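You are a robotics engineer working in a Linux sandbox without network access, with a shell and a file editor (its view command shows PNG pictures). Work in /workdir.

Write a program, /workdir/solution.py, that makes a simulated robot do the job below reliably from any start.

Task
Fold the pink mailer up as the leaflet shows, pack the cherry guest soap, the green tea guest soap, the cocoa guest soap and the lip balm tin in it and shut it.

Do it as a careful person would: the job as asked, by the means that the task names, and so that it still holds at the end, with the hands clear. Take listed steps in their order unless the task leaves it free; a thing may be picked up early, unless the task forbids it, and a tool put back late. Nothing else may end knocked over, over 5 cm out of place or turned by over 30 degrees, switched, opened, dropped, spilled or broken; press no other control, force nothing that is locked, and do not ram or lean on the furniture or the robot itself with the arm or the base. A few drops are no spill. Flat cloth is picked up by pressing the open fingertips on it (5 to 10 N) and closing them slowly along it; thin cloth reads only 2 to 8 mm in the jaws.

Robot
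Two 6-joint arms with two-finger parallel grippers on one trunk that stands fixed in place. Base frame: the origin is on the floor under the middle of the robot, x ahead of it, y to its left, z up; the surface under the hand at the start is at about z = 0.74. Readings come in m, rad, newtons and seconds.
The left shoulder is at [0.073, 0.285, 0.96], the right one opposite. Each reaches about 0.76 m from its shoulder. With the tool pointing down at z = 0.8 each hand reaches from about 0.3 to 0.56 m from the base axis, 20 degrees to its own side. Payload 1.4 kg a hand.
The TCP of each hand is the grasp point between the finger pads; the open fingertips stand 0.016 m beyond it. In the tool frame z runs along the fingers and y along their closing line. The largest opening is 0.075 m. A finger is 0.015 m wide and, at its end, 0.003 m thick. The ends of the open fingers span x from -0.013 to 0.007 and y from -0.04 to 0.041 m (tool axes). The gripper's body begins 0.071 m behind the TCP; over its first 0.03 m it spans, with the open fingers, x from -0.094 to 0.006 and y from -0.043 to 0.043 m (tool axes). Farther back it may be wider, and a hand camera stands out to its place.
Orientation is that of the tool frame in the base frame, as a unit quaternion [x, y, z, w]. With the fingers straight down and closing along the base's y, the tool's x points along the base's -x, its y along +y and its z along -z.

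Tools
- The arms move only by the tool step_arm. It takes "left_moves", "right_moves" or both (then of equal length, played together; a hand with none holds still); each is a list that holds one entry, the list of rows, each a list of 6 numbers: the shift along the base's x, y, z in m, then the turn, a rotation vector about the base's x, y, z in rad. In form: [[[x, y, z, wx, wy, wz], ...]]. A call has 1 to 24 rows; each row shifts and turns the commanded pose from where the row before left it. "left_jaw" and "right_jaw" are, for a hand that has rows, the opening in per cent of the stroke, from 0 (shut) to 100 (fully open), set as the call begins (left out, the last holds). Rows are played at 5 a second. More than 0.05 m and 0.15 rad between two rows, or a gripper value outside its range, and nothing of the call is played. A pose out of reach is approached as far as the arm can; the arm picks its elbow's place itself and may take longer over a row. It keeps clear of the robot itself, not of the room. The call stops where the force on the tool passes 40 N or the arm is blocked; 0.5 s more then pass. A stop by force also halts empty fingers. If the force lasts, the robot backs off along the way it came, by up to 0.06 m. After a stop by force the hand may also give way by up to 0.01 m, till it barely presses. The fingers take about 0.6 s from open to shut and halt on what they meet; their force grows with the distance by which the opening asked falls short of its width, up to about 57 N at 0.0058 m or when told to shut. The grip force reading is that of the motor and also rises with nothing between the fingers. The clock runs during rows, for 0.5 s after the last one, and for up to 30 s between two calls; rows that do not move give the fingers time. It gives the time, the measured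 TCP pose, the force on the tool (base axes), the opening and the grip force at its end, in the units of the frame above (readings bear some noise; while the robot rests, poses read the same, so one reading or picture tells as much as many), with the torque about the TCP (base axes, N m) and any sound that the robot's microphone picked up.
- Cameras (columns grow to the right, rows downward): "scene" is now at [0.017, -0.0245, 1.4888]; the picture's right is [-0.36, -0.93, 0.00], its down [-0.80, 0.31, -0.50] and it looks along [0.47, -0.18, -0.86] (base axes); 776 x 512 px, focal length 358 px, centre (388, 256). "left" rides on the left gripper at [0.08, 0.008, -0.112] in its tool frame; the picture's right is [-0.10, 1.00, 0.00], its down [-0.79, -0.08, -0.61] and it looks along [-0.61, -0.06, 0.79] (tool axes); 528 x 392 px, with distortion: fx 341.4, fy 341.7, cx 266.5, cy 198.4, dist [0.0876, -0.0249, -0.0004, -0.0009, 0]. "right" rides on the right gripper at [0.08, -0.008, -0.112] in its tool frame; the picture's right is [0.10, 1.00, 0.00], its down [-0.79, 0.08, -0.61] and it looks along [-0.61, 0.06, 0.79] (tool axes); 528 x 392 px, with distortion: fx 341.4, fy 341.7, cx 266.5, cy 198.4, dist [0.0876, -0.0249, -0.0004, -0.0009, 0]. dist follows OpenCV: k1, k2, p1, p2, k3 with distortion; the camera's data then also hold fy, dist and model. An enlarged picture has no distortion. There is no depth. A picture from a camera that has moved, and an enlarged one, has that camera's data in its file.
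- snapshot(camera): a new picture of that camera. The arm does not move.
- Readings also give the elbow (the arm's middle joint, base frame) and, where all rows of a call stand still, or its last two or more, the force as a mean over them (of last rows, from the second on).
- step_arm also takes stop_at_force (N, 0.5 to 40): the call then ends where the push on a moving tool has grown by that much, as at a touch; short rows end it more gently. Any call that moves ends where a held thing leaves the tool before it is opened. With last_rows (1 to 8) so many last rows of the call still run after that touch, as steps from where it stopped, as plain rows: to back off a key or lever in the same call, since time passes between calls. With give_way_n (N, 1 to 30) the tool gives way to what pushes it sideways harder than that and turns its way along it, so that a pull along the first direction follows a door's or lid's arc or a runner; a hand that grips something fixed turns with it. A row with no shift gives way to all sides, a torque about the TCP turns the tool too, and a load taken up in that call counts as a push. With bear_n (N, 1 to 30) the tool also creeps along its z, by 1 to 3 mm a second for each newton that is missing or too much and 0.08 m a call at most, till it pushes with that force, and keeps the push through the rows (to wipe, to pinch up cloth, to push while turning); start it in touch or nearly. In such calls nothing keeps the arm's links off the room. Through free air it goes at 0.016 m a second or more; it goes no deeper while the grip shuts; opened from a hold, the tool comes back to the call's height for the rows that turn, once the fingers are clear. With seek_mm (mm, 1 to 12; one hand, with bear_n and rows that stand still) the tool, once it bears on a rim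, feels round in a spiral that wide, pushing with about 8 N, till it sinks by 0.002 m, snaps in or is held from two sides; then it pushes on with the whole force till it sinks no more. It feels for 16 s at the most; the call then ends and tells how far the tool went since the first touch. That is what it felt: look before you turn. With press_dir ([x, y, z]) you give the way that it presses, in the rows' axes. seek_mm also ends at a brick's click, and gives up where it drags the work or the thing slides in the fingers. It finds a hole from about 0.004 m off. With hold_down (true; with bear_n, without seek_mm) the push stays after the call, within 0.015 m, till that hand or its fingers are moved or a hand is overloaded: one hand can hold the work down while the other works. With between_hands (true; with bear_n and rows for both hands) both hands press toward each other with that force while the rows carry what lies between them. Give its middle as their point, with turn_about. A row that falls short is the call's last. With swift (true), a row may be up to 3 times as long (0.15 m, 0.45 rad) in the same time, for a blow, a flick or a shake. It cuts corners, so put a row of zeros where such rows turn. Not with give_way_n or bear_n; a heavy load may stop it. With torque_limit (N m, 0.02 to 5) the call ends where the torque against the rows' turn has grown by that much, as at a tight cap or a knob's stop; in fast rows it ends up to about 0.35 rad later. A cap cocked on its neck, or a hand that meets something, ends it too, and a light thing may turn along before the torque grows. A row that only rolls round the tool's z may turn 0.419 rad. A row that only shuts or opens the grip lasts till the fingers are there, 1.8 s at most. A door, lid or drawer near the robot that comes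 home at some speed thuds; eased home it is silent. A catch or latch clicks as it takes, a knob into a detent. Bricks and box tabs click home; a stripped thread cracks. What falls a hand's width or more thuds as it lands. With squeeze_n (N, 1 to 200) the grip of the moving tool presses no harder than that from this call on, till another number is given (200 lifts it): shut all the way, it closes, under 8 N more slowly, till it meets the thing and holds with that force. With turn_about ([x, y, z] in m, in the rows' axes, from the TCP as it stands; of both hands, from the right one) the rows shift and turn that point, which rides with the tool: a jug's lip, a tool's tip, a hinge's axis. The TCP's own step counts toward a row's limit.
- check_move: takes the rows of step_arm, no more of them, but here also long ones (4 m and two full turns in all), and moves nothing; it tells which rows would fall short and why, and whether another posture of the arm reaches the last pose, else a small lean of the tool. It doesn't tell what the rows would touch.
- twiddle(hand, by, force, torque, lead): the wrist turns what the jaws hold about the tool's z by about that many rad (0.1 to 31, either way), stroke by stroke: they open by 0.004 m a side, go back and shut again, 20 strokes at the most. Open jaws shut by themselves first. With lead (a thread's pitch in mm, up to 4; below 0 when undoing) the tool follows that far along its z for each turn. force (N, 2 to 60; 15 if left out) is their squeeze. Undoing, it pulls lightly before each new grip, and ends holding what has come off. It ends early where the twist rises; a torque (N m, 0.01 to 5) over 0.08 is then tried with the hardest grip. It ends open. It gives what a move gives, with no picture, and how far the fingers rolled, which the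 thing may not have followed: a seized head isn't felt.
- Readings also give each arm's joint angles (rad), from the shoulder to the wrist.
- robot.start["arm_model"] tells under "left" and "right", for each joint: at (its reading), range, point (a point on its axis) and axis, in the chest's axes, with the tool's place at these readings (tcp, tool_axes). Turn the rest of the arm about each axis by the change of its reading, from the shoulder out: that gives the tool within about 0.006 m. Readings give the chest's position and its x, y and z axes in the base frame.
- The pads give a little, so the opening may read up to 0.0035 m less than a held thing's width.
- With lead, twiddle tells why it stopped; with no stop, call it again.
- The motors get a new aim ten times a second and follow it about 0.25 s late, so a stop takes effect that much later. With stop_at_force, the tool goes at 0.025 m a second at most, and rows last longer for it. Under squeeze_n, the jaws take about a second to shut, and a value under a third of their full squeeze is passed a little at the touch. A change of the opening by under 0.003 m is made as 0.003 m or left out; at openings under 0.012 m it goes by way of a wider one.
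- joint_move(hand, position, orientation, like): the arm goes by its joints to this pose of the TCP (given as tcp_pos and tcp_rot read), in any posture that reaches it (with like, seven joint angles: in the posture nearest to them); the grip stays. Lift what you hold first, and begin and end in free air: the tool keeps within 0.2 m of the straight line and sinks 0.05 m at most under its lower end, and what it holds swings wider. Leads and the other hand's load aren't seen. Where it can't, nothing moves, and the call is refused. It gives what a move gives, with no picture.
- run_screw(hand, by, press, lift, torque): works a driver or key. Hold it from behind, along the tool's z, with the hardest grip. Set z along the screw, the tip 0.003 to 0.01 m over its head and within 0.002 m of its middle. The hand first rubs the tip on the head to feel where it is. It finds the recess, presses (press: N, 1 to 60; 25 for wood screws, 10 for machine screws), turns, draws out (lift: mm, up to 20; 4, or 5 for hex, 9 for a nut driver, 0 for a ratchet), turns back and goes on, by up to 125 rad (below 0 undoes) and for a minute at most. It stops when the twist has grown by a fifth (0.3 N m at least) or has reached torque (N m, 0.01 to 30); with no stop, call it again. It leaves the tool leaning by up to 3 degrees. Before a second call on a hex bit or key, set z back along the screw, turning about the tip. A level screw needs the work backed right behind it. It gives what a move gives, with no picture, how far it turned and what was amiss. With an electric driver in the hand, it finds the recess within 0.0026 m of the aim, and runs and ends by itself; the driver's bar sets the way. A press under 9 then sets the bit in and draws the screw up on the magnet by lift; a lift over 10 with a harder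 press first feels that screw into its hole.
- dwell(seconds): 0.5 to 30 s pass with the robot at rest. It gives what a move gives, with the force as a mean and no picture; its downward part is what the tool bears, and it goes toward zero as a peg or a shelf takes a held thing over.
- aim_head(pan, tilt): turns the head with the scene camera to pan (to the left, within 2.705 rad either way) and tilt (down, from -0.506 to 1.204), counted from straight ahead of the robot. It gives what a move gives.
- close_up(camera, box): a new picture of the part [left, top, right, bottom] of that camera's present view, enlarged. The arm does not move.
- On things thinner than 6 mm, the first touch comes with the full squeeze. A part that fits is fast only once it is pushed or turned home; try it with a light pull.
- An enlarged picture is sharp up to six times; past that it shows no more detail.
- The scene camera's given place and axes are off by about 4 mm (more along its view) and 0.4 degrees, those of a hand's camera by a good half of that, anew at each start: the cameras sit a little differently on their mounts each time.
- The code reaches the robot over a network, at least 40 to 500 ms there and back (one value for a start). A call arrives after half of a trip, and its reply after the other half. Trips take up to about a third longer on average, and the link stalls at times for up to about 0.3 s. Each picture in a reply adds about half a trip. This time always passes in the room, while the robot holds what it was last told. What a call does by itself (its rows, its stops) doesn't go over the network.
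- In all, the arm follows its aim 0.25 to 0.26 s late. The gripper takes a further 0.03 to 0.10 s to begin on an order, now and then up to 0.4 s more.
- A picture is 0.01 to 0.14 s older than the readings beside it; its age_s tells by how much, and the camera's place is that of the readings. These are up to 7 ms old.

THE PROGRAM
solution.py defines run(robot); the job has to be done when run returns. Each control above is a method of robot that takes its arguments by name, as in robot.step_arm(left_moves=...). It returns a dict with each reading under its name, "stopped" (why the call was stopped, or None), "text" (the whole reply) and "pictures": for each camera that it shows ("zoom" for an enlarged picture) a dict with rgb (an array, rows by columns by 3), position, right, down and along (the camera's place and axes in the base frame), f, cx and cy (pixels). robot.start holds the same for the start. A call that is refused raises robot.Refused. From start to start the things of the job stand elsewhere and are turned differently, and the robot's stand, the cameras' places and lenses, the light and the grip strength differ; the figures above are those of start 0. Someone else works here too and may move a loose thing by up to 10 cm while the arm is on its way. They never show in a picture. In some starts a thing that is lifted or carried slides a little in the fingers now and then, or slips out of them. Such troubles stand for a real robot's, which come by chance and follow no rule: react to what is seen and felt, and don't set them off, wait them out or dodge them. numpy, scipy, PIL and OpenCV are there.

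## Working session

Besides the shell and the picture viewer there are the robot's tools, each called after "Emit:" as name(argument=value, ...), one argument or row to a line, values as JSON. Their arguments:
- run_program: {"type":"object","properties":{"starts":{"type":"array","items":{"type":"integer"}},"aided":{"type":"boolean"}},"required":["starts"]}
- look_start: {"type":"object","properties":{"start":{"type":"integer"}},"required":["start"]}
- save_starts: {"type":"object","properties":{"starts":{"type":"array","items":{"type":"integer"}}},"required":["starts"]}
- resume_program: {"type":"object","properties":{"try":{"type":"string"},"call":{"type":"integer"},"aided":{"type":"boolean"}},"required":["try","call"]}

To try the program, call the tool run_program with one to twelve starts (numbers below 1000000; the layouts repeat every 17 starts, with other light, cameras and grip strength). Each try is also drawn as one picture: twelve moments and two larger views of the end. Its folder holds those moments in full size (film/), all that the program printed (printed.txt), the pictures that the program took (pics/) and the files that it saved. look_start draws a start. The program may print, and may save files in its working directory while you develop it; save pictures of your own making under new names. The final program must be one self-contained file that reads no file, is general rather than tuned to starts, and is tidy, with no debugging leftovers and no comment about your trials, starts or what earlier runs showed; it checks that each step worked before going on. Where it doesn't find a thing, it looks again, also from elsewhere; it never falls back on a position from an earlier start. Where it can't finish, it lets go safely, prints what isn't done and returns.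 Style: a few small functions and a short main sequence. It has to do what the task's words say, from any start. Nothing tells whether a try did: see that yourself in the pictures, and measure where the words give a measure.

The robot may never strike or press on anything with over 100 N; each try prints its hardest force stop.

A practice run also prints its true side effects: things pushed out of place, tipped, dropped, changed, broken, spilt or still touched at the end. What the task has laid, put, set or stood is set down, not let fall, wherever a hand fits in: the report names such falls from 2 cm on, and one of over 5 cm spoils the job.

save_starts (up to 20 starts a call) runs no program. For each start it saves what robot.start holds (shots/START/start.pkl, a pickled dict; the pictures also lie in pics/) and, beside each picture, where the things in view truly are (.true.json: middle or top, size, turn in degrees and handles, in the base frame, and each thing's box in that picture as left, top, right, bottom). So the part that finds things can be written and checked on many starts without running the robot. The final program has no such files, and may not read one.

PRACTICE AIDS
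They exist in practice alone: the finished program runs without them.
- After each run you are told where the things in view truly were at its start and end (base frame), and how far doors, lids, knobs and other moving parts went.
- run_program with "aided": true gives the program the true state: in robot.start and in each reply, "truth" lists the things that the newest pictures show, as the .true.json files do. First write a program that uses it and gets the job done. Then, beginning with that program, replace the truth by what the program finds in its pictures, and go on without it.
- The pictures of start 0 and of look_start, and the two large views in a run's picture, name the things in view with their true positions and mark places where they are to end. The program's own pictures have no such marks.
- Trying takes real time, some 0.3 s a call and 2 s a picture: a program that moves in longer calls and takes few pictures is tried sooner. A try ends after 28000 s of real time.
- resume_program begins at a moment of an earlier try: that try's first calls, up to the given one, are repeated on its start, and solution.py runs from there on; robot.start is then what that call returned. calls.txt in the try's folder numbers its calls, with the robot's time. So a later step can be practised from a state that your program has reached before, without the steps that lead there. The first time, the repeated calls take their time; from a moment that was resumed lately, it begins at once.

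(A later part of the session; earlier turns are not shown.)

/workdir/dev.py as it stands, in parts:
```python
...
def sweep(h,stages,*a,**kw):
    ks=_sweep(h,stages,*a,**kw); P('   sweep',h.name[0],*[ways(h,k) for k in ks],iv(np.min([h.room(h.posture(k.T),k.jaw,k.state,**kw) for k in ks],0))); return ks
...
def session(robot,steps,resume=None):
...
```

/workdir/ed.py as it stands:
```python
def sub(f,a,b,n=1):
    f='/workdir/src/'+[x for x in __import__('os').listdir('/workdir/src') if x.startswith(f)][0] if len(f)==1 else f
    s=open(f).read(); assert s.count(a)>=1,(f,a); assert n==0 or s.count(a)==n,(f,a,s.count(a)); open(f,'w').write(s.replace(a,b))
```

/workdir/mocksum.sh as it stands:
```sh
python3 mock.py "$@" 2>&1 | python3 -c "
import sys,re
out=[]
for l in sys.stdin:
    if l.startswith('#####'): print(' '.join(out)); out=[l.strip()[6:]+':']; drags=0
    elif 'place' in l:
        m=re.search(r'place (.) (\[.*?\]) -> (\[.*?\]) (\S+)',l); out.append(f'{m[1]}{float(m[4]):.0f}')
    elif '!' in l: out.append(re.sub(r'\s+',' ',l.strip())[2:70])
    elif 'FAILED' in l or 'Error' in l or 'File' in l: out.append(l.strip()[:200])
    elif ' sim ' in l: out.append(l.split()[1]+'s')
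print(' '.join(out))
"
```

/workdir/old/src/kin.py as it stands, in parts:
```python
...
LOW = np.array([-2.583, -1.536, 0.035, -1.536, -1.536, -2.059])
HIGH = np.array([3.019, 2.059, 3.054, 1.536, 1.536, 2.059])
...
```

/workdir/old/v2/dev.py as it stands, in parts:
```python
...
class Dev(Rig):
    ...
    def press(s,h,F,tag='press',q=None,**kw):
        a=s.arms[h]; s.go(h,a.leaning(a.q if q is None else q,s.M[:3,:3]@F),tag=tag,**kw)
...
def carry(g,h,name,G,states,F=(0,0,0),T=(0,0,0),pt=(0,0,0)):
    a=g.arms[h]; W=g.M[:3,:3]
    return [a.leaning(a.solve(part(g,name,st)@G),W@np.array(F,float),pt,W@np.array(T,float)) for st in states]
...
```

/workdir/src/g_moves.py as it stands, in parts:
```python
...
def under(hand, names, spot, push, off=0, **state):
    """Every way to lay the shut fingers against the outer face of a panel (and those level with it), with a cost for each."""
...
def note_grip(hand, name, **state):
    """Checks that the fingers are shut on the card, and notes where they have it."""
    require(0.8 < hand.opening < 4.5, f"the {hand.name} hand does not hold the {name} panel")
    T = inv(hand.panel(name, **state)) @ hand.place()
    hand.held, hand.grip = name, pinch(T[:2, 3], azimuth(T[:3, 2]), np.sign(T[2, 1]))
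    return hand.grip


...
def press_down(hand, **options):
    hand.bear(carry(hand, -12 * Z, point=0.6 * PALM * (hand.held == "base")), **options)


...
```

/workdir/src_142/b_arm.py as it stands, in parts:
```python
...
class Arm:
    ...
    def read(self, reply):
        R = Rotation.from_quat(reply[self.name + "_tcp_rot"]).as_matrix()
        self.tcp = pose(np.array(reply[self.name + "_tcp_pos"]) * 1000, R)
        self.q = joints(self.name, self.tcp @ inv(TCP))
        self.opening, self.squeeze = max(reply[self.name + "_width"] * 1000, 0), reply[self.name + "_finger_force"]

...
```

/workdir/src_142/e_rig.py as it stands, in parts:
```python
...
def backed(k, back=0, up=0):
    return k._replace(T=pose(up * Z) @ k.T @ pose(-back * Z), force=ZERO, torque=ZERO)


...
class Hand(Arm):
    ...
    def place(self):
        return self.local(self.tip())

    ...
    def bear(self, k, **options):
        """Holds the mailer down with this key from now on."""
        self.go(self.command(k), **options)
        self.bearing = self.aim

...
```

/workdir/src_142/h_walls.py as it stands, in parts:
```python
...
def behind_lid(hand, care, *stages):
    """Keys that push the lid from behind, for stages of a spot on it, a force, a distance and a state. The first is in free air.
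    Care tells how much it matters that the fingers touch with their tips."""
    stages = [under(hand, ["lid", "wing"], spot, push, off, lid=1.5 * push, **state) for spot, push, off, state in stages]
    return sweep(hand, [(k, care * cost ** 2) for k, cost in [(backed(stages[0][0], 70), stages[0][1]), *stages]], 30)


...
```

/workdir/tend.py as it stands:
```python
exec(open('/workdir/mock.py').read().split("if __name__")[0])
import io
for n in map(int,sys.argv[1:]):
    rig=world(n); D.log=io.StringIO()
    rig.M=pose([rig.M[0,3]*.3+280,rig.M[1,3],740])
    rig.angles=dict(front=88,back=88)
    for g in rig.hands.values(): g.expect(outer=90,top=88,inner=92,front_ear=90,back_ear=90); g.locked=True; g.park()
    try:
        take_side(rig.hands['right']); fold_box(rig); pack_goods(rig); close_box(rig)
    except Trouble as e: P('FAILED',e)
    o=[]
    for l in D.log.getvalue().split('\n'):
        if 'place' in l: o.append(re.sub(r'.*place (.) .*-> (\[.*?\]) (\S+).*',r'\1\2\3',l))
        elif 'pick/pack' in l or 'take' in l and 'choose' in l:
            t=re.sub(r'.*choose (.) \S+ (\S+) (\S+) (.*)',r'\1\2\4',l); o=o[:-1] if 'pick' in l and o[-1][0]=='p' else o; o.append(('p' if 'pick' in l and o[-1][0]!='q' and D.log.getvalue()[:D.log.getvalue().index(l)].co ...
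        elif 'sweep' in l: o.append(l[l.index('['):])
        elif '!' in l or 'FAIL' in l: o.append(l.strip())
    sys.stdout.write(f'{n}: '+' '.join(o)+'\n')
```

```bash
cd /workdir; awk '/=== .* prop_walls/,/=== .* TROUBLE/' runs/142_start6/log.txt | cut -c1-220 | head -70
```

```text
=== 160 prop_walls right t=233 real=575
165 track  174/0.47 47/0.13 moved [-0 -0 0] err [-0.6 -1.3 -0.1] B74(65) 
166 stand_walls/prop_walls r[41 100 32]P[-0 -0 1]w50.7/0 
167 stand_walls/prop_walls r[39 100 23]P[-1 -0 1]w50.7/0 
168 stand_walls/prop_walls r[37 101 17]P[0 0 -8]w50.7/0 
169 stand_walls/prop_walls r[38 104 17]P[-2 -0 -6]w6.5/3 rfe=90 rbe=84
170 prop_walls/withdraw l[-68 18 42]P[-0 0 -1]w2.7/59 
171 prop_walls/withdraw l[-67 19 42]P[-0 0 -1]w29.6/0 
172 prop_walls/withdraw l[-69 39 90]P[-0 0 0]w29.6/0 
175 track  335/0.85 moved [-0 0 0] err [-0.6 -1.1 -0. ] B65(65) 
   sweep l 70>-80 70>-80 70>-100 70>-100 [15 263 58 4 99]
176 arrive/travel l[143 273 140]P[-1 1 1]  order[483 129 744 0 0]
179 track  316/0.91 moved [-0 -0 -0] err [-0.9 -1.5 -0.1]  
180 prop_walls/stand_lid l[84 93 150]P[-2 0 0] rbe=88 B=87 lw=2 M[404 -151 -4 0]
182 track  229/0.74 moved [2 -3 -2] err [-0.8 -1.8  0.3] B85(87) 
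183 prop_walls/stand_lid l[71 98 143]P[-1 -0 -0] B=90
185 track  264/0.83 moved [-0 -0 0] err [-0.8 -2.   0.3] B89(90) 
186 stand_walls/prop_walls r[40 98 16]P[-3 -0 -5]w2.0/59 rbe=89
187 stand_walls/prop_walls l[100 105 138]P[-0 1 1] 
193 track  315/0.87 moved [-0 1 0] err [-1.2 -2.1  0.4] B90(90) 
194 keep_hold/press_down r[41 99 16]P[0 0 -9]w2.0/59 
=== 194 hold_box right t=271 real=689
   place l [414 -146 -3] -> [414 -161 -3] 3.3 [35 95 26 99] [24 87 9 99] rim 17
195 hold_box/shift r[44 107 17]P[-1 1 -1]w2.0/59 rfe=84 rbe=86 M[409 -153 -6 1]
196 hold_box/press_down r[42 92 16]P[-1 1 -7]w2.0/59 F=85
199 track  297/0.81 moved [5 12 -2] err [-1.7 -2.3  0.4] rfe90(83) 
=== 199 fold_ear left t=275 real=700
   sweep l 50>-60 50>-60 50>-60 50>-60 50>-60 50>-60 50>-60 50>-60 50>-60 50>-60 60>-80 60>-80 [32 62 32 10 99]
204 track  309/0.75 moved [1 -0 -0] err [-1.  -2.3  0.2] rfe90(83) 
205 fold_ear/push_round l[-42 70 30]P[-0 -6 -3] lfe=27 F=92 rfe=72 rbe=74 M[440 -162 -22 0]
206 fold_ear/push_round l[-42 70 30]P[-0 -6 -3] 
207 fold_ear/push_round l[-42 148 80]P[-1 2 2] lfe=12
=== 207 fold_ear left t=293 real=735
   sweep l 40>-80 40>-80 40>-80 40>-80 40>-80 40>-80 40>-60 50>-60 50>-60 50>-60 50>-60 50>-60 [20 141 17 9 99]
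211 track FAIL 53/0.19 90/0.22 moved [0 0 0] err [-33.    6.7  16.2] lfe87(12) F84(92) rfe90(72) rbe90(73) 
216 track  62/0.14 392/0.78 moved [32 -10 -16] err [-1.1 -3.3 -0.2] lfe87(12) rfe90(72) rbe89(73) 
RETRY Trouble: the left hand finds no clear way. attempt fold_box fold_side fold_ears fold_ear push_round arrive travel route require
=== 216 TROUBLE t=301 real=757
```

```bash
cd /workdir; awk '/=== .* raise_back_wall/,/=== .* hold_box/' runs/142_start1/log.txt | head -5; awk '/=== .* raise_back_wall/{f=1} f{print} /=== .* prop_walls/{exit}' runs/142_start1/log.txt | cut -c1-200 | head -80
```

```text
=== 72 raise_back_wall left t=104 real=186
=== 72 hold_box right t=104 real=186
=== 111 raise_back_wall right t=151 real=293
=== 111 hold_box left t=151 real=294
=== 72 raise_back_wall left t=104 real=186
=== 72 hold_box right t=104 real=186
   place l [467 52 23] -> [482 22 29] 0.9 [14 243 35 99] [23 111 33 99] rim 45
73 hold_box/shift r[-76 78 24]P[-2 1 -2]w2.3/53 B=17 M[473 26 30 1]
74 hold_box/press_down r[-86 38 20]P[-1 0 -8]w2.3/54 F=46 M[472 24 30 0]
77 track  448/0.81 moved [-3 7 2] err [ 0.8  0.3 -0.4] B15(17) 
   sweep l 80>-80 80>-100 70>-100 60>-120 50>-120 40>-120 30>-120 30>-140 30>-120 40>-120 [11 201 19 5 99]
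78 arrive/travel l[177 161 91]P[-0 -0 1] L=-2
80 track  411/0.81 moved [-1 0 -0] err [ 0.2  0.7 -0.5]  
81 stand_walls/raise_back_wall r[-85 55 81]P[-3 0 3]w2.3/53 F=23 ro=7 rt=3 M[476 20 29 22]
82 stand_walls/raise_back_wall l[190 81 75]P[-2 0 -1] lw=2 B=21
83 stand_walls/raise_back_wall r[-89 49 22]P[6 -2 -10]w2.3/53 F=46 ro=1 rt=1 lw=5 B=35 L=1 M[477 13 27 0]
=== 83 raise_front_wall right t=118 real=232
84 raise_back_wall/raise_front_wall r[-63 47 32]P[-1 -0 -4]w2.3/53 F=90 B=38 M[482 19 27 0]
85 raise_back_wall/raise_front_wall r[-61 47 32]P[0 -0 -5]w2.3/52 
86 raise_back_wall/pin_floor r[-67 47 27]P[0 -0 -2] F=45 B=31 M[492 17 30 4]
87 pin_floor/touch_down r[-65 46 18]P[0 -0 -0] 
88 pin_floor/touch_down r[-67 46 10]P[-0 -1 -5] B=33
89 raise_back_wall/pin_floor r[-67 48 7]P[-2 -0 -12] B=38 M[493 17 30 0]
91 track  294/0.83 moved [21 -7 0] err [ 0.3  0.6 -0.2] F43(44) B40(38) 
92 stand_walls/raise_back_wall l[169 95 60]P[-3 -1 -2] 
RETRY Trouble: the left hand does not reach there. attempt fold_box stand_walls raise_back_wall do go play rows require
=== 92 TROUBLE t=128 real=260
94 let_go/withdraw l[170 95 61]P[1 -1 1] 
95 let_go/withdraw l[169 96 60]P[1 -1 1]w40.0/0 lw=7 B=44 M[497 16 28 0]
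96 let_go/withdraw l[169 97 123]P[-0 0 0]w39.8/0 lw=4 B=54 L=5
97 park/travel l[-3 380 190]P[-0 0 -2]w40.0/0 B=17
98 clear_hands/press_down r[-93 33 27]P[14 -1 -21] 
99 let_go/withdraw r[-92 32 30]P[1 -0 -2] 
100 let_go/withdraw r[-92 32 30]P[2 -0 -2] 
101 let_go/withdraw r[-122 60 62]P[-3 1 3] 
102 park/travel r[-442 239 186]P[-0 0 3] lw=0
=== 102 take_stock t=143 real=281
103 view_from/travel l[-43 124 225]P[0 0 2]w40.0/0 L=-1
105 track  396/0.76 moved [3 -1 -2] err [0.  0.6 0. ] lo2(0) F44(44) rfe1(0) lfe2(-0) lbe12(0) ro2(0) lw0(0) B21(17) L-3(-1) rbe3(1) rw-5(0) T-6(-0) 
   choose l hold_front/take 0.0 51>-33 [49 65 42 34 99]
109 track  430/0.76 moved [0 0 -0] err [ 0.4  1.  -0.2] lbe12(0) T-5(-0) 
110 hold_front/take l[-91 34 31]P[1 -1 -1]w45.1/0 
111 hold_front/take l[-91 33 30]P[1 -1 -1]w2.5/53 
=== 111 raise_back_wall right t=151 real=293
=== 111 hold_box left t=151 real=294
   place r [503 23 29] -> [428 8 -13] 5.8 [11 244 31 99] [7 29 33 99] rim 25
112 hold_box/shift l[-119 107 28]P[-1 -0 -1]w2.5/53 F=43 M[425 2 -13 0]
113 hold_box/press_down l[-93 32 27]P[0 -0 -7]w2.5/53 
116 track  391/0.70 moved [3 -0 1] err [ 0.2 -0.3 -0.4] lbe12(0) B19(18) 
   sweep r 90>-80 90>-80 70>-80 80>-80 80>-100 60>-100 40>-100 30>-100 40>-100 50>-100 [10 155 13 2 99]
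120 track  424/0.79 moved [0 -0 0] err [ 0.6 -0.5 -0.4] lbe12(0) 
121 stand_walls/raise_back_wall l[-98 45 87]P[-2 1 3]w2.5/53 lt=2 lo=5 F=31 M[422 6 -13 19]
122 stand_walls/raise_back_wall r[189 76 87]P[0 -1 -2] 
123 stand_walls/raise_back_wall l[-99 41 27]P[5 -2 -7]w2.5/53 lo=2 F=49 B=29 rw=3 M[425 14 -12 8]
=== 123 raise_front_wall left t=167 real=353
124 raise_back_wall/raise_front_wall l[-66 36 41]P[-1 -0 -4]w2.5/53 F=92 B=39 L=2 rw=6 M[427 9 -11 2]
125 raise_back_wall/raise_front_wall l[-65 36 42]P[1 -1 -6]w2.5/53 
126 raise_back_wall/pin_floor l[-71 38 39]P[1 -1 -3] F=51 B=33 rw=4 M[426 15 -14 3]
127 pin_floor/touch_down l[-71 34 18]P[1 -0 0] F=46 M[433 15 -14 6]
128 pin_floor/touch_down l[-72 35 11]P[0 -1 -4] F=45
129 raise_back_wall/pin_floor l[-75 37 9]P[-2 0 -9] F=42 B=35
131 track  214/0.64 moved [13 13 -0] err [ 3.4 -1.   0.2] F32(41) lbe12(0) B44(35) rw-4(4)  M[434 16 -14 4]
132 stand_walls/raise_back_wall r[174 93 34]P[-1 -1 -1] F=35 M[434 16 -14 0]
133 stand_walls/raise_back_wall r[58 73 92]P[-3 -2 -1] B=94 L=5 rw=1
134 stand_walls/raise_back_wall r[147 81 94]P[0 1 0] F=37 B=61 L=3
135 raise_back_wall/regain_front_wall l[-70 33 36]P[1 0 1] F=52 B=57 rw=3 M[432 23 -18 2]
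136 raise_back_wall/regain_front_wall l[-54 29 51]P[-1 0 -2]w2.3/53 lo=0 F=86 B=61 rw=5 M[456 40 -14 1]
137 regain_front_wall/press_down l[-58 31 47]P[-1 0 -9]w2.3/53 B=60 M[454 41 -14 0]
138 stand_walls/raise_back_wall r[89 81 99]P[-2 -1 1] B=83
139 stand_walls/raise_back_wall r[62 71 98]P[-4 0 -2] B=99 L=1
140 stand_walls/raise_back_wall r[21 67 77]P[-2 -1 -2] F=68 B=123 L=3 rw=2 M[448 43 -15 0]
141 stand_walls/raise_back_wall r[1 62 60]P[-2 -1 -5] F=49 B=137 L=6 rbe=-4 M[445 45 -15 0]
142 stand_walls/raise_back_wall r[1 62 60]P[-2 -1 -5] 
143 stand_walls/raise_back_wall r[107 100 105]P[-0 1 2] B=77 L=1 rbe=-1
146 track  380/0.76 moved [5 31 -1] err [-2.1 -0.4  0. ] lbe11(0) B78(77) rw-5(1) 
=== 146 raise_front_wall left t=204 real=454
147 stand_walls/raise_front_wall l[-67 29 49]P[-1 0 -0]w2.5/53 F=88 B=74 M[450 71 -17 0]
148 stand_walls/raise_front_wall l[-64 29 50]P[0 -1 -2]w2.5/53 
=== 148 hold_box left t=207 real=466
   place r [449 51 -14] -> [404 6 10] 5.8 [9 117 11 99] [45 121 81 99] rim 25
149 hold_box/shift l[-94 -47 50]P[-1 -1 -2]w2.5/53 lt=1 F=85 B=70 L=-0 M[409 36 8 0]
150 hold_box/press_down l[-55 33 48]P[-2 -0 -10]w2.5/53 
153 track  476/0.86 moved [9 35 -1] err [-0.7 -0.8  0.1] lbe11(-1) B70(70) rw-4(1) 
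=== 153 fold_ear right t=211 real=484
```

```bash
cd /workdir; python3 - <<'E'
from ed import sub
# 4
sub('g','''    hand.bear(carry(hand, -12 * Z, point=0.6 * PALM * (hand.held == "base")), **options)''',
'''    hand.bear(carry(hand, -16 * Z, point=0.6 * PALM) if hand.held == "base" else carry(hand, -12 * Z), **options)''')
sub('g','''    hand.grip = hand.place() if hand.held == "base" else note_grip(hand, hand.held)''',
'''    if hand.locked:
        hand.grip = hand.place()
    elif hand.held == "base":
        press_down(hand)
    else:
        note_grip(hand, hand.held)''')
# 5
sub('i','''    for count in range(4):
        if count:''','''    for count in range(6):
        if count:''')
sub('i','''            if "click" not in rig.heard:
                press(*load, rest=4)
        press(24, 0, jaw=15, rest=4)
''','''            press(*load, rest=4)
            if "click" in rig.heard:
                press(42, 15, rest=4)
                break
        press(24, 0, jaw=15, rest=10 if "click" in rig.heard else 4)
''')
# 6
sub('h','''def behind_lid(hand, care, *stages):
    """Keys that push the lid from behind, for stages of a spot on it, a force, a distance and a state. The first is in free air.
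    Care tells how much it matters that the fingers touch with their tips."""
    stages = [under(hand, ["lid", "wing"], spot, push, off, lid=1.5 * push, **state) for spot, push, off, state in stages]
    return sweep(hand, [(k, care * cost ** 2) for k, cost in [(backed(stages[0][0], 70), stages[0][1]), *stages]], 30)
''','''def behind_lid(hand, care, stages, onward=False):
    """Keys that push the lid from behind, for stages of a spot on it, a force, a distance and a state. The first is in free air,
    or where the hand is if it goes onward. Care tells how much it matters that the fingers touch with their tips."""
    stages = [under(hand, ["lid", "wing"], spot, push, off, lid=1.5 * push, **state) for spot, push, off, state in stages]
    first = (Key(hand.place()[None], ZERO, ZERO, ZERO, 0, None), np.zeros(1)) if onward else (backed(stages[0][0], 70), stages[0][1])
    return sweep(hand, [(k, care * cost ** 2) for k, cost in [first, *stages]], 30)
''')
sub('h','''    outside, beneath, *keys, returning, clear = behind_lid(
        hand, 10, ((176, 90), 0, 18, dict(roll=18, lift=24, swing=9, back=min(first, 20))),
        *((spot, push, off, dict(back=max(back, first + 18), front=front)) for spot, push, off, back, front in (
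            ((176, 88), 0.5, 0, 42, 90), ((176, 84), 1, 0, 62, 90), ((170, 78), 1.5, 0, 80, 90), ((162, 70), 2, 0, 100, 90),
            ((156, 66), 2.5, 0, 120, 70), ((152, 62), 3, 0, 142, 50), ((160, 80), 0, 10, 110, 50), ((170, 100), 0, 25, 84, 50))))
''','''    stages = [(spot, push, off, dict(back=max(back, first + 18), front=front)) for spot, push, off, back, front in (
        ((176, 88), 0.5, 0, 42, 90), ((176, 84), 1, 0, 62, 90), ((170, 78), 1.5, 0, 80, 90), ((162, 70), 2, 0, 100, 90),
        ((156, 66), 2.5, 0, 120, 70), ((152, 62), 3, 0, 142, 50), ((160, 80), 0, 10, 110, 50), ((170, 100), 0, 25, 84, 50))]
    outside, beneath, *_ = behind_lid(hand, 10, [((176, 90), 0, 18, dict(roll=18, lift=24, swing=9, back=min(first, 20))), *stages])
''')
sub('h','''    hand.do(keys[0], keep=0.6, step=20)
''','''    _, *keys, returning, clear = behind_lid(hand, 10, stages, onward=True)
    hand.do(keys[0], keep=0.6, step=20)
''')
sub('i','''        hand, 2, ((200, 100), 0, 12, {}), ((215, 92), 0.8, 0, dict(back=85)), ((215, 106), 0, 25, dict(back=86)))''',
'''        hand, 2, [((200, 100), 0, 12, {}), ((215, 92), 0.8, 0, dict(back=85)), ((215, 106), 0, 25, dict(back=86))])''')
sub('g','''np.minimum(q - LOW, HIGH - q).min(1) > 0.08) & (cost < 99))''','''np.minimum(q - LOW, HIGH - q).min(1) > 0.08) & (cost < 99) | (len(q) == 1))''')
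sub('z','''            if hand.held:
                press_down(hand, step=15)
            if not (keep_hold and hand.held and 0.8 < hand.opening < 12):
''','''            holding = hand.held and 0.8 < hand.opening < 12
            if holding:
                press_down(hand, step=15)
            if not (keep_hold and holding):
''')
E
cat > solution.py <<'E'
exec(open('/workdir/dev.py').read())
def run(robot):
    session(robot,whole)
E
time bash mocksum.sh 2 6 13; time python3 tend.py 7 14
```

```text
2: l2 r4 l2 r7 l1 r19 r1 r5 tight right stand_walls/prop_walls [34 95 21 99 10] l2 r0 l1 r1 556s
6: l2 r26 l2 r24 l2 r24 l0 r24 r10 r6 l2 r1 l1338 r2 594s
13: l2 r13 l2 r9 l0 r14 r1 r3 l2 r0 l12 r1 582s
7: l[340 9 6]1.1 r[355 -36 -12]0.9 l1.6 l3.1 r1.5 r3.3 l0.0 [24 161 80 10 63] r0.2 [26 123 62 15 68]
14: l[344 -19 -6]2.3 r[374 -64 -18]1.2 l1.8 l8.3[11 122 17 2 99] r1.5 r3.3 l0.0 [22 153 76 10 65] r0.2 [27 238 65 15 56]
real	0m50.728s
user	1m11.956s
sys	0m4.297s

real	0m10.791s
user	0m15.595s
sys	0m0.608s
```

Emit:
run_program(
  starts=[2,3,4,5,6,7,8,9,12,13,14,16],
  aided=true,
)

```text
start 2: the program ran to its end; ended at 802 s after 485 calls; force stops 0; side effects: none; picture: runs/146_start2/film.png
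truly, at the start (base frame, m): pink mailer middle [0.305, -0.045, 0.741], turned -108.0 degrees; cherry guest soap middle [0.33, 0.339, 0.757], turned -121.0 degrees; pink mailer inside top [0.308, -0.046, 0.743], turned -108.0 degrees; green tea guest soap middle [0.415, 0.287, 0.757], turned -121.0 degrees; cocoa guest soap middle [0.363, -0.349, 0.757], turned 130.0 degrees; lip balm tin middle [0.287, -0.413, 0.757], turned 130.0 degrees; pink mailer left wall top middle [0.356, 0.117, 0.741], turned to 0.0 degrees (shut 90.0, open 0.0); pink mailer left outer wall middle [0.345, 0.084, 0.741], turned to 0.0 degrees (shut 90.0, open 0.0); pink mailer left inner wall middle [0.366, 0.15, 0.741], turned to 0.0 degrees (shut 90.0, open 0.0); pink mailer left front ear middle [0.254, 0.107, 0.741], turned to -0.0 degrees (shut 90.0, open 0.0); pink mailer right outer wall middle [0.264, -0.173, 0.741], turned to 0.0 degrees (shut 90.0, open 0.0); pink mailer left back ear middle [0.433, 0.049, 0.741], turned to 0.0 degrees (shut 90.0, open 0.0); pink mailer right wall top middle [0.253, -0.206, 0.741], turned to 0.0 degrees (shut 90.0, open 0.0); pink mailer right back ear middle [0.355, -0.196, 0.741], turned to 0.0 degrees (shut 90.0, open 0.0); pink mailer right inner wall middle [0.243, -0.239, 0.741], turned to 0.0 degrees (shut 90.0, open 0.0); pink mailer front wall middle [0.214, -0.016, 0.741], turned to 0.0 degrees (shut 90.0, open 0.0)
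truly, at the end (base frame, m): pink mailer middle [0.348, 0.001, 0.741], turned -83.0 degrees; cherry guest soap middle [0.375, 0.054, 0.752], turned -167.0 degrees; pink mailer inside top [0.352, 0.002, 0.743], turned -83.0 degrees; green tea guest soap middle [0.326, 0.008, 0.752], turned -174.0 degrees; sample board middle [0.325, -0.381, 0.744], turned 130.0 degrees; order board middle [0.373, 0.313, 0.744], turned -121.0 degrees; pink mailer left wall top middle [0.336, 0.101, 0.805], turned to 80.2 degrees (shut 90.0, open 0.0); pink mailer left outer wall middle [0.335, 0.104, 0.773], turned to 89.6 degrees (shut 90.0, open 0.0); pink mailer right wall top middle [0.361, -0.098, 0.804], turned to 93.8 degrees (shut 90.0, open 0.0); pink mailer left inner wall middle [0.336, 0.097, 0.775], turned to 99.1 degrees (shut 90.0, open 0.0); pink mailer left front ear middle [0.3, 0.096, 0.772], turned to 89.6 degrees (shut 90.0, open 0.0); pink mailer left lid wing middle [0.337, 0.093, 0.779], turned to 89.1 degrees (shut 90.0, open 0.0); pink mailer left back ear middle [0.37, 0.105, 0.771], turned to 89.6 degrees (shut 90.0, open 0.0); pink mailer right outer wall middle [0.361, -0.101, 0.773], turned to 89.6 degrees (shut 90.0, open 0.0); pink mailer right inner wall middle [0.36, -0.094, 0.773], turned to 85.5 degrees (shut 90.0, open 0.0); pink mailer right lid wing middle [0.36, -0.09, 0.779], turned to 89.0 degrees (shut 90.0, open 0.0)
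truly, parts that move: pink mailer left wall top turns from 90 (shut) to 0 (open) degrees: 0 at the start, 0 to 81.2 on the way, 80.2 at the end; pink mailer left outer wall turns from 90 (shut) to 0 (open) degrees: 0 at the start, 0 to 90.4 on the way, 89.6 at the end; pink mailer left inner wall turns from 90 (shut) to 0 (open) degrees: 0 at the start, 0 to 117.4 on the way, 99.1 at the end; pink mailer left front ear turns from 90 (shut) to 0 (open) degrees: -0 at the start, -0 to 156.2 on the way, 89.6 at the end; pink mailer right outer wall turns from 90 (shut) to 0 (open) degrees: 0 at the start, 0 to 90.4 on the way, 89.6 at the end; pink mailer left back ear turns from 90 (shut) to 0 (open) degrees: 0 at the start, -0.6 to 150.2 on the way, 89.6 at the end; pink mailer right wall top turns from 90 (shut) to 0 (open) degrees: 0 at the start, 0 to 98.2 on the way, 93.8 at the end; pink mailer right back ear turns from 90 (shut) to 0 (open) degrees: 0 at the start, -8.3 to 158.9 on the way, 89.6 at the end

start 3: the program ran to its end; ended at 754 s after 500 calls; force stops 0; side effects: none; picture: runs/146_start3/film.png
truly, at the start (base frame, m): pink mailer middle [0.432, -0.198, 0.741], turned -74.0 degrees; cherry guest soap middle [0.451, 0.137, 0.757], turned -116.0 degrees; pink mailer inside top [0.436, -0.197, 0.743], turned -74.0 degrees; green tea guest soap middle [0.541, 0.094, 0.757], turned -116.0 degrees; cocoa guest soap middle [0.371, -0.5, 0.757], turned -90.0 degrees; lip balm tin middle [0.471, -0.5, 0.757], turned -90.0 degrees; pink mailer right front ear middle [0.376, -0.347, 0.741], turned to -0.0 degrees (shut 90.0, open 0.0); pink mailer left inner wall middle [0.376, -0.001, 0.741], turned to 0.0 degrees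 (shut 90.0, open 0.0); pink mailer right outer wall middle [0.469, -0.328, 0.741], turned to 0.0 degrees (shut 90.0, open 0.0); pink mailer left front ear middle [0.306, -0.1, 0.741], turned to -0.0 degrees (shut 90.0, open 0.0); pink mailer right wall top middle [0.478, -0.361, 0.741], turned to 0.0 degrees (shut 90.0, open 0.0); pink mailer left wall top middle [0.385, -0.034, 0.741], turned to 0.0 degrees (shut 90.0, open 0.0); pink mailer front wall middle [0.34, -0.224, 0.741], turned to 0.0 degrees (shut 90.0, open 0.0); pink mailer right inner wall middle [0.488, -0.394, 0.741], turned to 0.0 degrees (shut 90.0, open 0.0); pink mailer left outer wall middle [0.395, -0.068, 0.741], turned to 0.0 degrees (shut 90.0, open 0.0); sample board middle [0.421, -0.5, 0.744], turned -90.0 degrees
truly, at the end (base frame, m): pink mailer middle [0.364, -0.061, 0.741], turned -106.0 degrees; cherry guest soap middle [0.41, -0.022, 0.752], turned 167.0 degrees; pink mailer inside top [0.367, -0.063, 0.743], turned -106.0 degrees; green tea guest soap middle [0.351, -0.045, 0.752], turned 162.0 degrees; pink mailer right wall top middle [0.336, -0.158, 0.804], turned to 93.8 degrees (shut 90.0, open 0.0); pink mailer right outer wall middle [0.335, -0.161, 0.773], turned to 89.6 degrees (shut 90.0, open 0.0); pink mailer right back ear middle [0.369, -0.167, 0.771], turned to 89.6 degrees (shut 90.0, open 0.0); pink mailer right lid wing middle [0.338, -0.15, 0.779], turned to 89.0 degrees (shut 90.0, open 0.0); pink mailer right inner wall middle [0.337, -0.154, 0.773], turned to 85.5 degrees (shut 90.0, open 0.0); sample board middle [0.421, -0.5, 0.744], turned -90.0 degrees; pink mailer lid middle [0.364, -0.062, 0.802], turned to 90.9 degrees (shut 90.0, open 0.0);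 pink mailer back wall middle [0.424, -0.079, 0.773], turned to 91.2 degrees (shut 90.0, open 0.0); pink mailer tuck flap middle [0.305, -0.044, 0.772], turned to 88.7 degrees (shut 90.0, open 0.0); pink mailer front wall middle [0.302, -0.043, 0.773], turned to 89.2 degrees (shut 90.0, open 0.0); pink mailer left front ear middle [0.357, 0.045, 0.772], turned to 89.6 degrees (shut 90.0, open 0.0); pink mailer left wall top middle [0.392, 0.035, 0.805], turned to 89.5 degrees (shut 90.0, open 0.0)
truly, parts that move: pink mailer right front ear turns from 90 (shut) to 0 (open) degrees: -0 at the start, -0 to 158.2 on the way, 89.6 at the end; pink mailer left inner wall turns from 90 (shut) to 0 (open) degrees: 0 at the start, 0 to 122.9 on the way, 89.9 at the end; pink mailer right outer wall turns from 90 (shut) to 0 (open) degrees: 0 at the start, 0 to 90.4 on the way, 89.6 at the end; pink mailer left front ear turns from 90 (shut) to 0 (open) degrees: -0 at the start, -0 to 154.3 on the way, 89.6 at the end; pink mailer right wall top turns from 90 (shut) to 0 (open) degrees: 0 at the start, 0 to 98.3 on the way, 93.8 at the end; pink mailer left wall top turns from 90 (shut) to 0 (open) degrees: 0 at the start, 0 to 90.8 on the way, 89.5 at the end; pink mailer front wall turns from 90 (shut) to 0 (open) degrees: 0 at the start, 0 to 90.1 on the way, 89.2 at the end; pink mailer right inner wall turns from 90 (shut) to 0 (open) degrees: 0 at the start, 0 to 108 on the way, 85.5 at the end

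start 4: the program ran to its end; ended at 726 s after 483 calls; force stops 0; side effects: none; picture: runs/146_start4/film.png
truly, at the start (base frame, m): pink mailer middle [0.362, -0.065, 0.741], turned -116.0 degrees; cherry guest soap middle [0.425, 0.294, 0.757], turned 129.0 degrees; pink mailer inside top [0.366, -0.066, 0.743], turned -116.0 degrees; green tea guest soap middle [0.348, 0.23, 0.757], turned 129.0 degrees; cocoa guest soap middle [0.361, -0.372, 0.757], turned 97.0 degrees; lip balm tin middle [0.262, -0.385, 0.757], turned 97.0 degrees; pink mailer right outer wall middle [0.303, -0.186, 0.741], turned to 0.0 degrees (shut 90.0, open 0.0); pink mailer right wall top middle [0.288, -0.217, 0.741], turned to 0.0 degrees (shut 90.0, open 0.0); pink mailer left front ear middle [0.334, 0.092, 0.741], turned to -0.0 degrees (shut 90.0, open 0.0); pink mailer right front ear middle [0.222, -0.139, 0.741], turned to -0.0 degrees (shut 90.0, open 0.0); pink mailer right inner wall middle [0.273, -0.248, 0.741], turned to 0.0 degrees (shut 90.0, open 0.0); pink mailer front wall middle [0.277, -0.023, 0.741], turned to 0.0 degrees (shut 90.0, open 0.0); pink mailer right back ear middle [0.391, -0.221, 0.741], turned to 0.0 degrees (shut 90.0, open 0.0); pink mailer left outer wall middle [0.422, 0.057, 0.741], turned to 0.0 degrees (shut 90.0, open 0.0); pink mailer left wall top middle [0.437, 0.088, 0.741], turned to 0.0 degrees (shut 90.0, open 0.0); pink mailer back wall middle [0.449, -0.106, 0.741], turned to -0.0 degrees (shut 90.0, open 0.0)
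truly, at the end (base frame, m): pink mailer middle [0.364, -0.055, 0.741], turned -99.0 degrees; cherry guest soap middle [0.402, -0.011, 0.752], turned -4.0 degrees; pink mailer inside top [0.368, -0.055, 0.743], turned -99.0 degrees; green tea guest soap middle [0.346, -0.041, 0.752], turned -9.0 degrees; sample board middle [0.311, -0.378, 0.744], turned 97.0 degrees; order board middle [0.38, 0.269, 0.744], turned 124.0 degrees; pink mailer right wall top middle [0.349, -0.154, 0.805], turned to 89.4 degrees (shut 90.0, open 0.0); pink mailer right outer wall middle [0.349, -0.157, 0.773], turned to 89.6 degrees (shut 90.0, open 0.0); pink mailer right front ear middle [0.314, -0.148, 0.772], turned to 89.6 degrees (shut 90.0, open 0.0); pink mailer right lid wing middle [0.35, -0.146, 0.779], turned to 89.1 degrees (shut 90.0, open 0.0); pink mailer right inner wall middle [0.35, -0.15, 0.774], turned to 89.9 degrees (shut 90.0, open 0.0); pink mailer right back ear middle [0.384, -0.159, 0.771], turned to 89.6 degrees (shut 90.0, open 0.0); pink mailer lid middle [0.365, -0.055, 0.802], turned to 90.9 degrees (shut 90.0, open 0.0); pink mailer left wall top middle [0.379, 0.044, 0.805], turned to 89.5 degrees (shut 90.0, open 0.0); pink mailer left front ear middle [0.344, 0.05, 0.772], turned to 89.6 degrees (shut 90.0, open 0.0); pink mailer front wall middle [0.301, -0.045, 0.773], turned to 89.2 degrees (shut 90.0, open 0.0)
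truly, parts that move: pink mailer right outer wall turns from 90 (shut) to 0 (open) degrees: 0 at the start, 0 to 90.4 on the way, 89.6 at the end; pink mailer right wall top turns from 90 (shut) to 0 (open) degrees: 0 at the start, -1.4 to 98.5 on the way, 89.4 at the end; pink mailer left front ear turns from 90 (shut) to 0 (open) degrees: -0 at the start, -0 to 161.5 on the way, 89.6 at the end; pink mailer right front ear turns from 90 (shut) to 0 (open) degrees: -0 at the start, -0 to 160 on the way, 89.6 at the end; pink mailer right inner wall turns from 90 (shut) to 0 (open) degrees: 0 at the start, -1.4 to 108.6 on the way, 89.9 at the end; pink mailer front wall turns from 90 (shut) to 0 (open) degrees: 0 at the start, 0 to 89.9 on the way, 89.2 at the end; pink mailer right back ear turns from 90 (shut) to 0 (open) degrees: 0 at the start, -6.2 to 156.6 on the way, 89.6 at the end; pink mailer left outer wall turns from 90 (shut) to 0 (open) degrees: 0 at the start, 0 to 90.6 on the way, 89.7 at the end
Trouble: the cherry soap has slipped out.

start 5: the program ran to its end; ended at 700 s after 490 calls; force stops 0; side effects: none; picture: runs/146_start5/film.png
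truly, at the start (base frame, m): pink mailer middle [0.294, -0.122, 0.741], turned -90.0 degrees; cherry guest soap middle [0.338, 0.173, 0.757], turned 7.0 degrees; pink mailer inside top [0.298, -0.122, 0.743], turned -90.0 degrees; green tea guest soap middle [0.326, 0.273, 0.757], turned 7.0 degrees; cocoa guest soap middle [0.441, -0.498, 0.757], turned 71.0 degrees; lip balm tin middle [0.346, -0.466, 0.757], turned 71.0 degrees; pink mailer left outer wall middle [0.294, 0.013, 0.741], turned to 0.0 degrees (shut 90.0, open 0.0); pink mailer left wall top middle [0.295, 0.048, 0.741], turned to 0.0 degrees (shut 90.0, open 0.0); pink mailer left inner wall middle [0.295, 0.082, 0.741], turned to 0.0 degrees (shut 90.0, open 0.0); pink mailer left back ear middle [0.389, 0.006, 0.741], turned to 0.0 degrees (shut 90.0, open 0.0); pink mailer back wall middle [0.389, -0.122, 0.741], turned to -0.0 degrees (shut 90.0, open 0.0); sample board middle [0.394, -0.482, 0.744], turned 71.0 degrees; pink mailer left lid wing middle [0.485, -0.007, 0.741], turned to 0.0 degrees (shut 90.0, open 0.0); order board middle [0.332, 0.223, 0.744], turned 7.0 degrees; pink mailer lid middle [0.483, -0.123, 0.741], turned to 0.0 degrees (shut 90.0, open 0.0); pink mailer right outer wall middle [0.293, -0.257, 0.741], turned to 0.0 degrees (shut 90.0, open 0.0)
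truly, at the end (base frame, m): pink mailer middle [0.377, -0.039, 0.741], turned -108.0 degrees; cherry guest soap middle [0.422, 0.002, 0.752], turned -17.0 degrees; pink mailer inside top [0.381, -0.04, 0.743], turned -108.0 degrees; green tea guest soap middle [0.357, -0.028, 0.752], turned -20.0 degrees; order board middle [0.332, 0.223, 0.744], turned 7.0 degrees; sample board middle [0.394, -0.482, 0.744], turned 71.0 degrees; pink mailer right wall top middle [0.346, -0.134, 0.805], turned to 85.8 degrees (shut 90.0, open 0.0); pink mailer right outer wall middle [0.345, -0.137, 0.773], turned to 89.6 degrees (shut 90.0, open 0.0); pink mailer right back ear middle [0.379, -0.145, 0.771], turned to 89.6 degrees (shut 90.0, open 0.0); pink mailer right lid wing middle [0.348, -0.126, 0.779], turned to 89.1 degrees (shut 90.0, open 0.0); pink mailer left wall top middle [0.408, 0.057, 0.805], turned to 81.0 degrees (shut 90.0, open 0.0); pink mailer lid middle [0.377, -0.039, 0.802], turned to 90.9 degrees (shut 90.0, open 0.0); pink mailer left outer wall middle [0.409, 0.06, 0.773], turned to 89.6 degrees (shut 90.0, open 0.0); pink mailer left inner wall middle [0.407, 0.053, 0.775], turned to 98.3 degrees (shut 90.0, open 0.0); pink mailer left lid wing middle [0.405, 0.049, 0.779], turned to 89.1 degrees (shut 90.0, open 0.0); pink mailer back wall middle [0.437, -0.058, 0.773], turned to 91.2 degrees (shut 90.0, open 0.0)
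truly, parts that move: pink mailer left outer wall turns from 90 (shut) to 0 (open) degrees: 0 at the start, 0 to 90.7 on the way, 89.6 at the end; pink mailer left wall top turns from 90 (shut) to 0 (open) degrees: 0 at the start, 0 to 82.1 on the way, 81 at the end; pink mailer left inner wall turns from 90 (shut) to 0 (open) degrees: 0 at the start, 0 to 122.4 on the way, 98.3 at the end; pink mailer left back ear turns from 90 (shut) to 0 (open) degrees: 0 at the start, -1 to 162.4 on the way, 89.6 at the end; pink mailer back wall turns from 90 (shut) to 0 (open) degrees: -0 at the start, -0 to 137.4 on the way, 91.2 at the end; pink mailer left lid wing turns from 90 (shut) to 0 (open) degrees: 0 at the start, 0 to 148 on the way, 89.1 at the end; pink mailer lid turns from 90 (shut) to 0 (open) degrees: 0 at the start, -0.8 to 90.9 on the way, 90.9 at the end; pink mailer right outer wall turns from 90 (shut) to 0 (open) degrees: 0 at the start, 0 to 90.4 on the way, 89.6 at the end

start 6: the program ran to its end; ended at 480 s after 344 calls; force stops 0; side effects: mailer right back ear is still touched; mailer left roll is still touched; mailer left inner is still touched; mailer right front ear is still touched; picture: runs/146_start6/film.png
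truly, at the start (base frame, m): pink mailer middle [0.466, -0.187, 0.741], turned -92.0 degrees; cherry guest soap middle [0.435, 0.124, 0.757], turned -90.0 degrees; pink mailer inside top [0.47, -0.187, 0.743], turned -92.0 degrees; green tea guest soap middle [0.535, 0.124, 0.757], turned -90.0 degrees; cocoa guest soap middle [0.421, -0.5, 0.757], turned -90.0 degrees; lip balm tin middle [0.521, -0.5, 0.757], turned -90.0 degrees; pink mailer left front ear middle [0.377, -0.055, 0.741], turned to -0.0 degrees (shut 90.0, open 0.0); pink mailer left inner wall middle [0.474, 0.017, 0.741], turned to 0.0 degrees (shut 90.0, open 0.0); pink mailer left wall top middle [0.473, -0.017, 0.741], turned to 0.0 degrees (shut 90.0, open 0.0); pink mailer left outer wall middle [0.471, -0.052, 0.741], turned to 0.0 degrees (shut 90.0, open 0.0); pink mailer front wall middle [0.371, -0.183, 0.741], turned to 0.0 degrees (shut 90.0, open 0.0); order board middle [0.485, 0.124, 0.744], turned -90.0 degrees; pink mailer left back ear middle [0.565, -0.062, 0.741], turned to 0.0 degrees (shut 90.0, open 0.0); sample board middle [0.471, -0.5, 0.744], turned -90.0 degrees; pink mailer right front ear middle [0.367, -0.312, 0.741], turned to -0.0 degrees (shut 90.0, open 0.0); pink mailer right inner wall middle [0.458, -0.391, 0.741], turned to 0.0 degrees (shut 90.0, open 0.0)
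truly, at the end (base frame, m): pink mailer middle [0.45, -0.17, 0.741], turned -110.0 degrees; cherry guest soap middle [0.431, 0.137, 0.757], turned -86.0 degrees; pink mailer inside top [0.454, -0.171, 0.743], turned -110.0 degrees; green tea guest soap middle [0.531, 0.143, 0.757], turned -87.0 degrees; cocoa guest soap middle [0.421, -0.5, 0.757], turned -90.0 degrees; lip balm tin middle [0.521, -0.5, 0.757], turned -90.0 degrees; pink mailer right back ear middle [0.452, -0.278, 0.775], turned to 87.4 degrees (shut 90.0, open 0.0); pink mailer left back ear middle [0.521, -0.089, 0.775], turned to 88.6 degrees (shut 90.0, open 0.0); pink mailer left outer wall middle [0.492, -0.056, 0.768], turned to 55.7 degrees (shut 90.0, open 0.0); pink mailer left inner wall middle [0.488, -0.067, 0.81], turned to 74.3 degrees (shut 90.0, open 0.0); pink mailer left wall top middle [0.498, -0.039, 0.797], turned to 31.2 degrees (shut 90.0, open 0.0); pink mailer right outer wall middle [0.404, -0.297, 0.742], turned to 0.7 degrees (shut 90.0, open 0.0); pink mailer left front ear middle [0.446, -0.059, 0.777], turned to 85.4 degrees (shut 90.0, open 0.0); pink mailer right front ear middle [0.375, -0.251, 0.777], turned to 86.1 degrees (shut 90.0, open 0.0); pink mailer right wall top middle [0.392, -0.329, 0.742], turned to 0.1 degrees (shut 90.0, open 0.0); pink mailer left lid wing middle [0.561, -0.088, 0.868], turned to 1.4 degrees (shut 90.0, open 0.0)
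truly, parts that move: pink mailer left front ear turns from 90 (shut) to 0 (open) degrees: -0 at the start, -0 to 160.6 on the way, 85.4 at the end; pink mailer left inner wall turns from 90 (shut) to 0 (open) degrees: 0 at the start, -0.9 to 102.4 on the way, 74.3 at the end; pink mailer left wall top turns from 90 (shut) to 0 (open) degrees: 0 at the start, -0.8 to 61.4 on the way, 31.2 at the end; pink mailer left outer wall turns from 90 (shut) to 0 (open) degrees: 0 at the start, 0 to 91.5 on the way, 55.7 at the end; pink mailer front wall turns from 90 (shut) to 0 (open) degrees: 0 at the start, 0 to 89.9 on the way, 77.5 at the end; pink mailer left back ear turns from 90 (shut) to 0 (open) degrees: 0 at the start, -1 to 155.1 on the way, 88.6 at the end; pink mailer right front ear turns from 90 (shut) to 0 (open) degrees: -0 at the start, -0 to 158.4 on the way, 86.1 at the end; pink mailer right inner wall turns from 90 (shut) to 0 (open) degrees: 0 at the start, 0 to 0 on the way, -0 at the end
Trouble: the left wall does not close.
Trouble: the left wall does not close.
Trouble: the left wall does not close.

start 7: the program ran to its end; ended at 733 s after 466 calls; force stops 0; side effects: none; picture: runs/146_start7/film.png
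truly, at the start (base frame, m): pink mailer middle [0.3, -0.036, 0.741], turned -110.0 degrees; cherry guest soap middle [0.339, 0.345, 0.757], turned -121.0 degrees; pink mailer inside top [0.304, -0.038, 0.743], turned -110.0 degrees; green tea guest soap middle [0.425, 0.295, 0.757], turned -121.0 degrees; cocoa guest soap middle [0.401, -0.391, 0.757], turned 77.0 degrees; lip balm tin middle [0.303, -0.369, 0.757], turned 77.0 degrees; pink mailer right back ear middle [0.345, -0.189, 0.741], turned to 0.0 degrees (shut 90.0, open 0.0); pink mailer left outer wall middle [0.346, 0.091, 0.741], turned to 0.0 degrees (shut 90.0, open 0.0); pink mailer left wall top middle [0.358, 0.124, 0.741], turned to 0.0 degrees (shut 90.0, open 0.0); pink mailer left front ear middle [0.255, 0.117, 0.741], turned to -0.0 degrees (shut 90.0, open 0.0); pink mailer left inner wall middle [0.369, 0.156, 0.741], turned to 0.0 degrees (shut 90.0, open 0.0); pink mailer right outer wall middle [0.255, -0.163, 0.741], turned to 0.0 degrees (shut 90.0, open 0.0); pink mailer right wall top middle [0.243, -0.196, 0.741], turned to 0.0 degrees (shut 90.0, open 0.0); pink mailer right lid wing middle [0.441, -0.209, 0.741], turned to 0.0 degrees (shut 90.0, open 0.0); pink mailer left back ear middle [0.432, 0.053, 0.741], turned to 0.0 degrees (shut 90.0, open 0.0); pink mailer right inner wall middle [0.231, -0.228, 0.741], turned to 0.0 degrees (shut 90.0, open 0.0)
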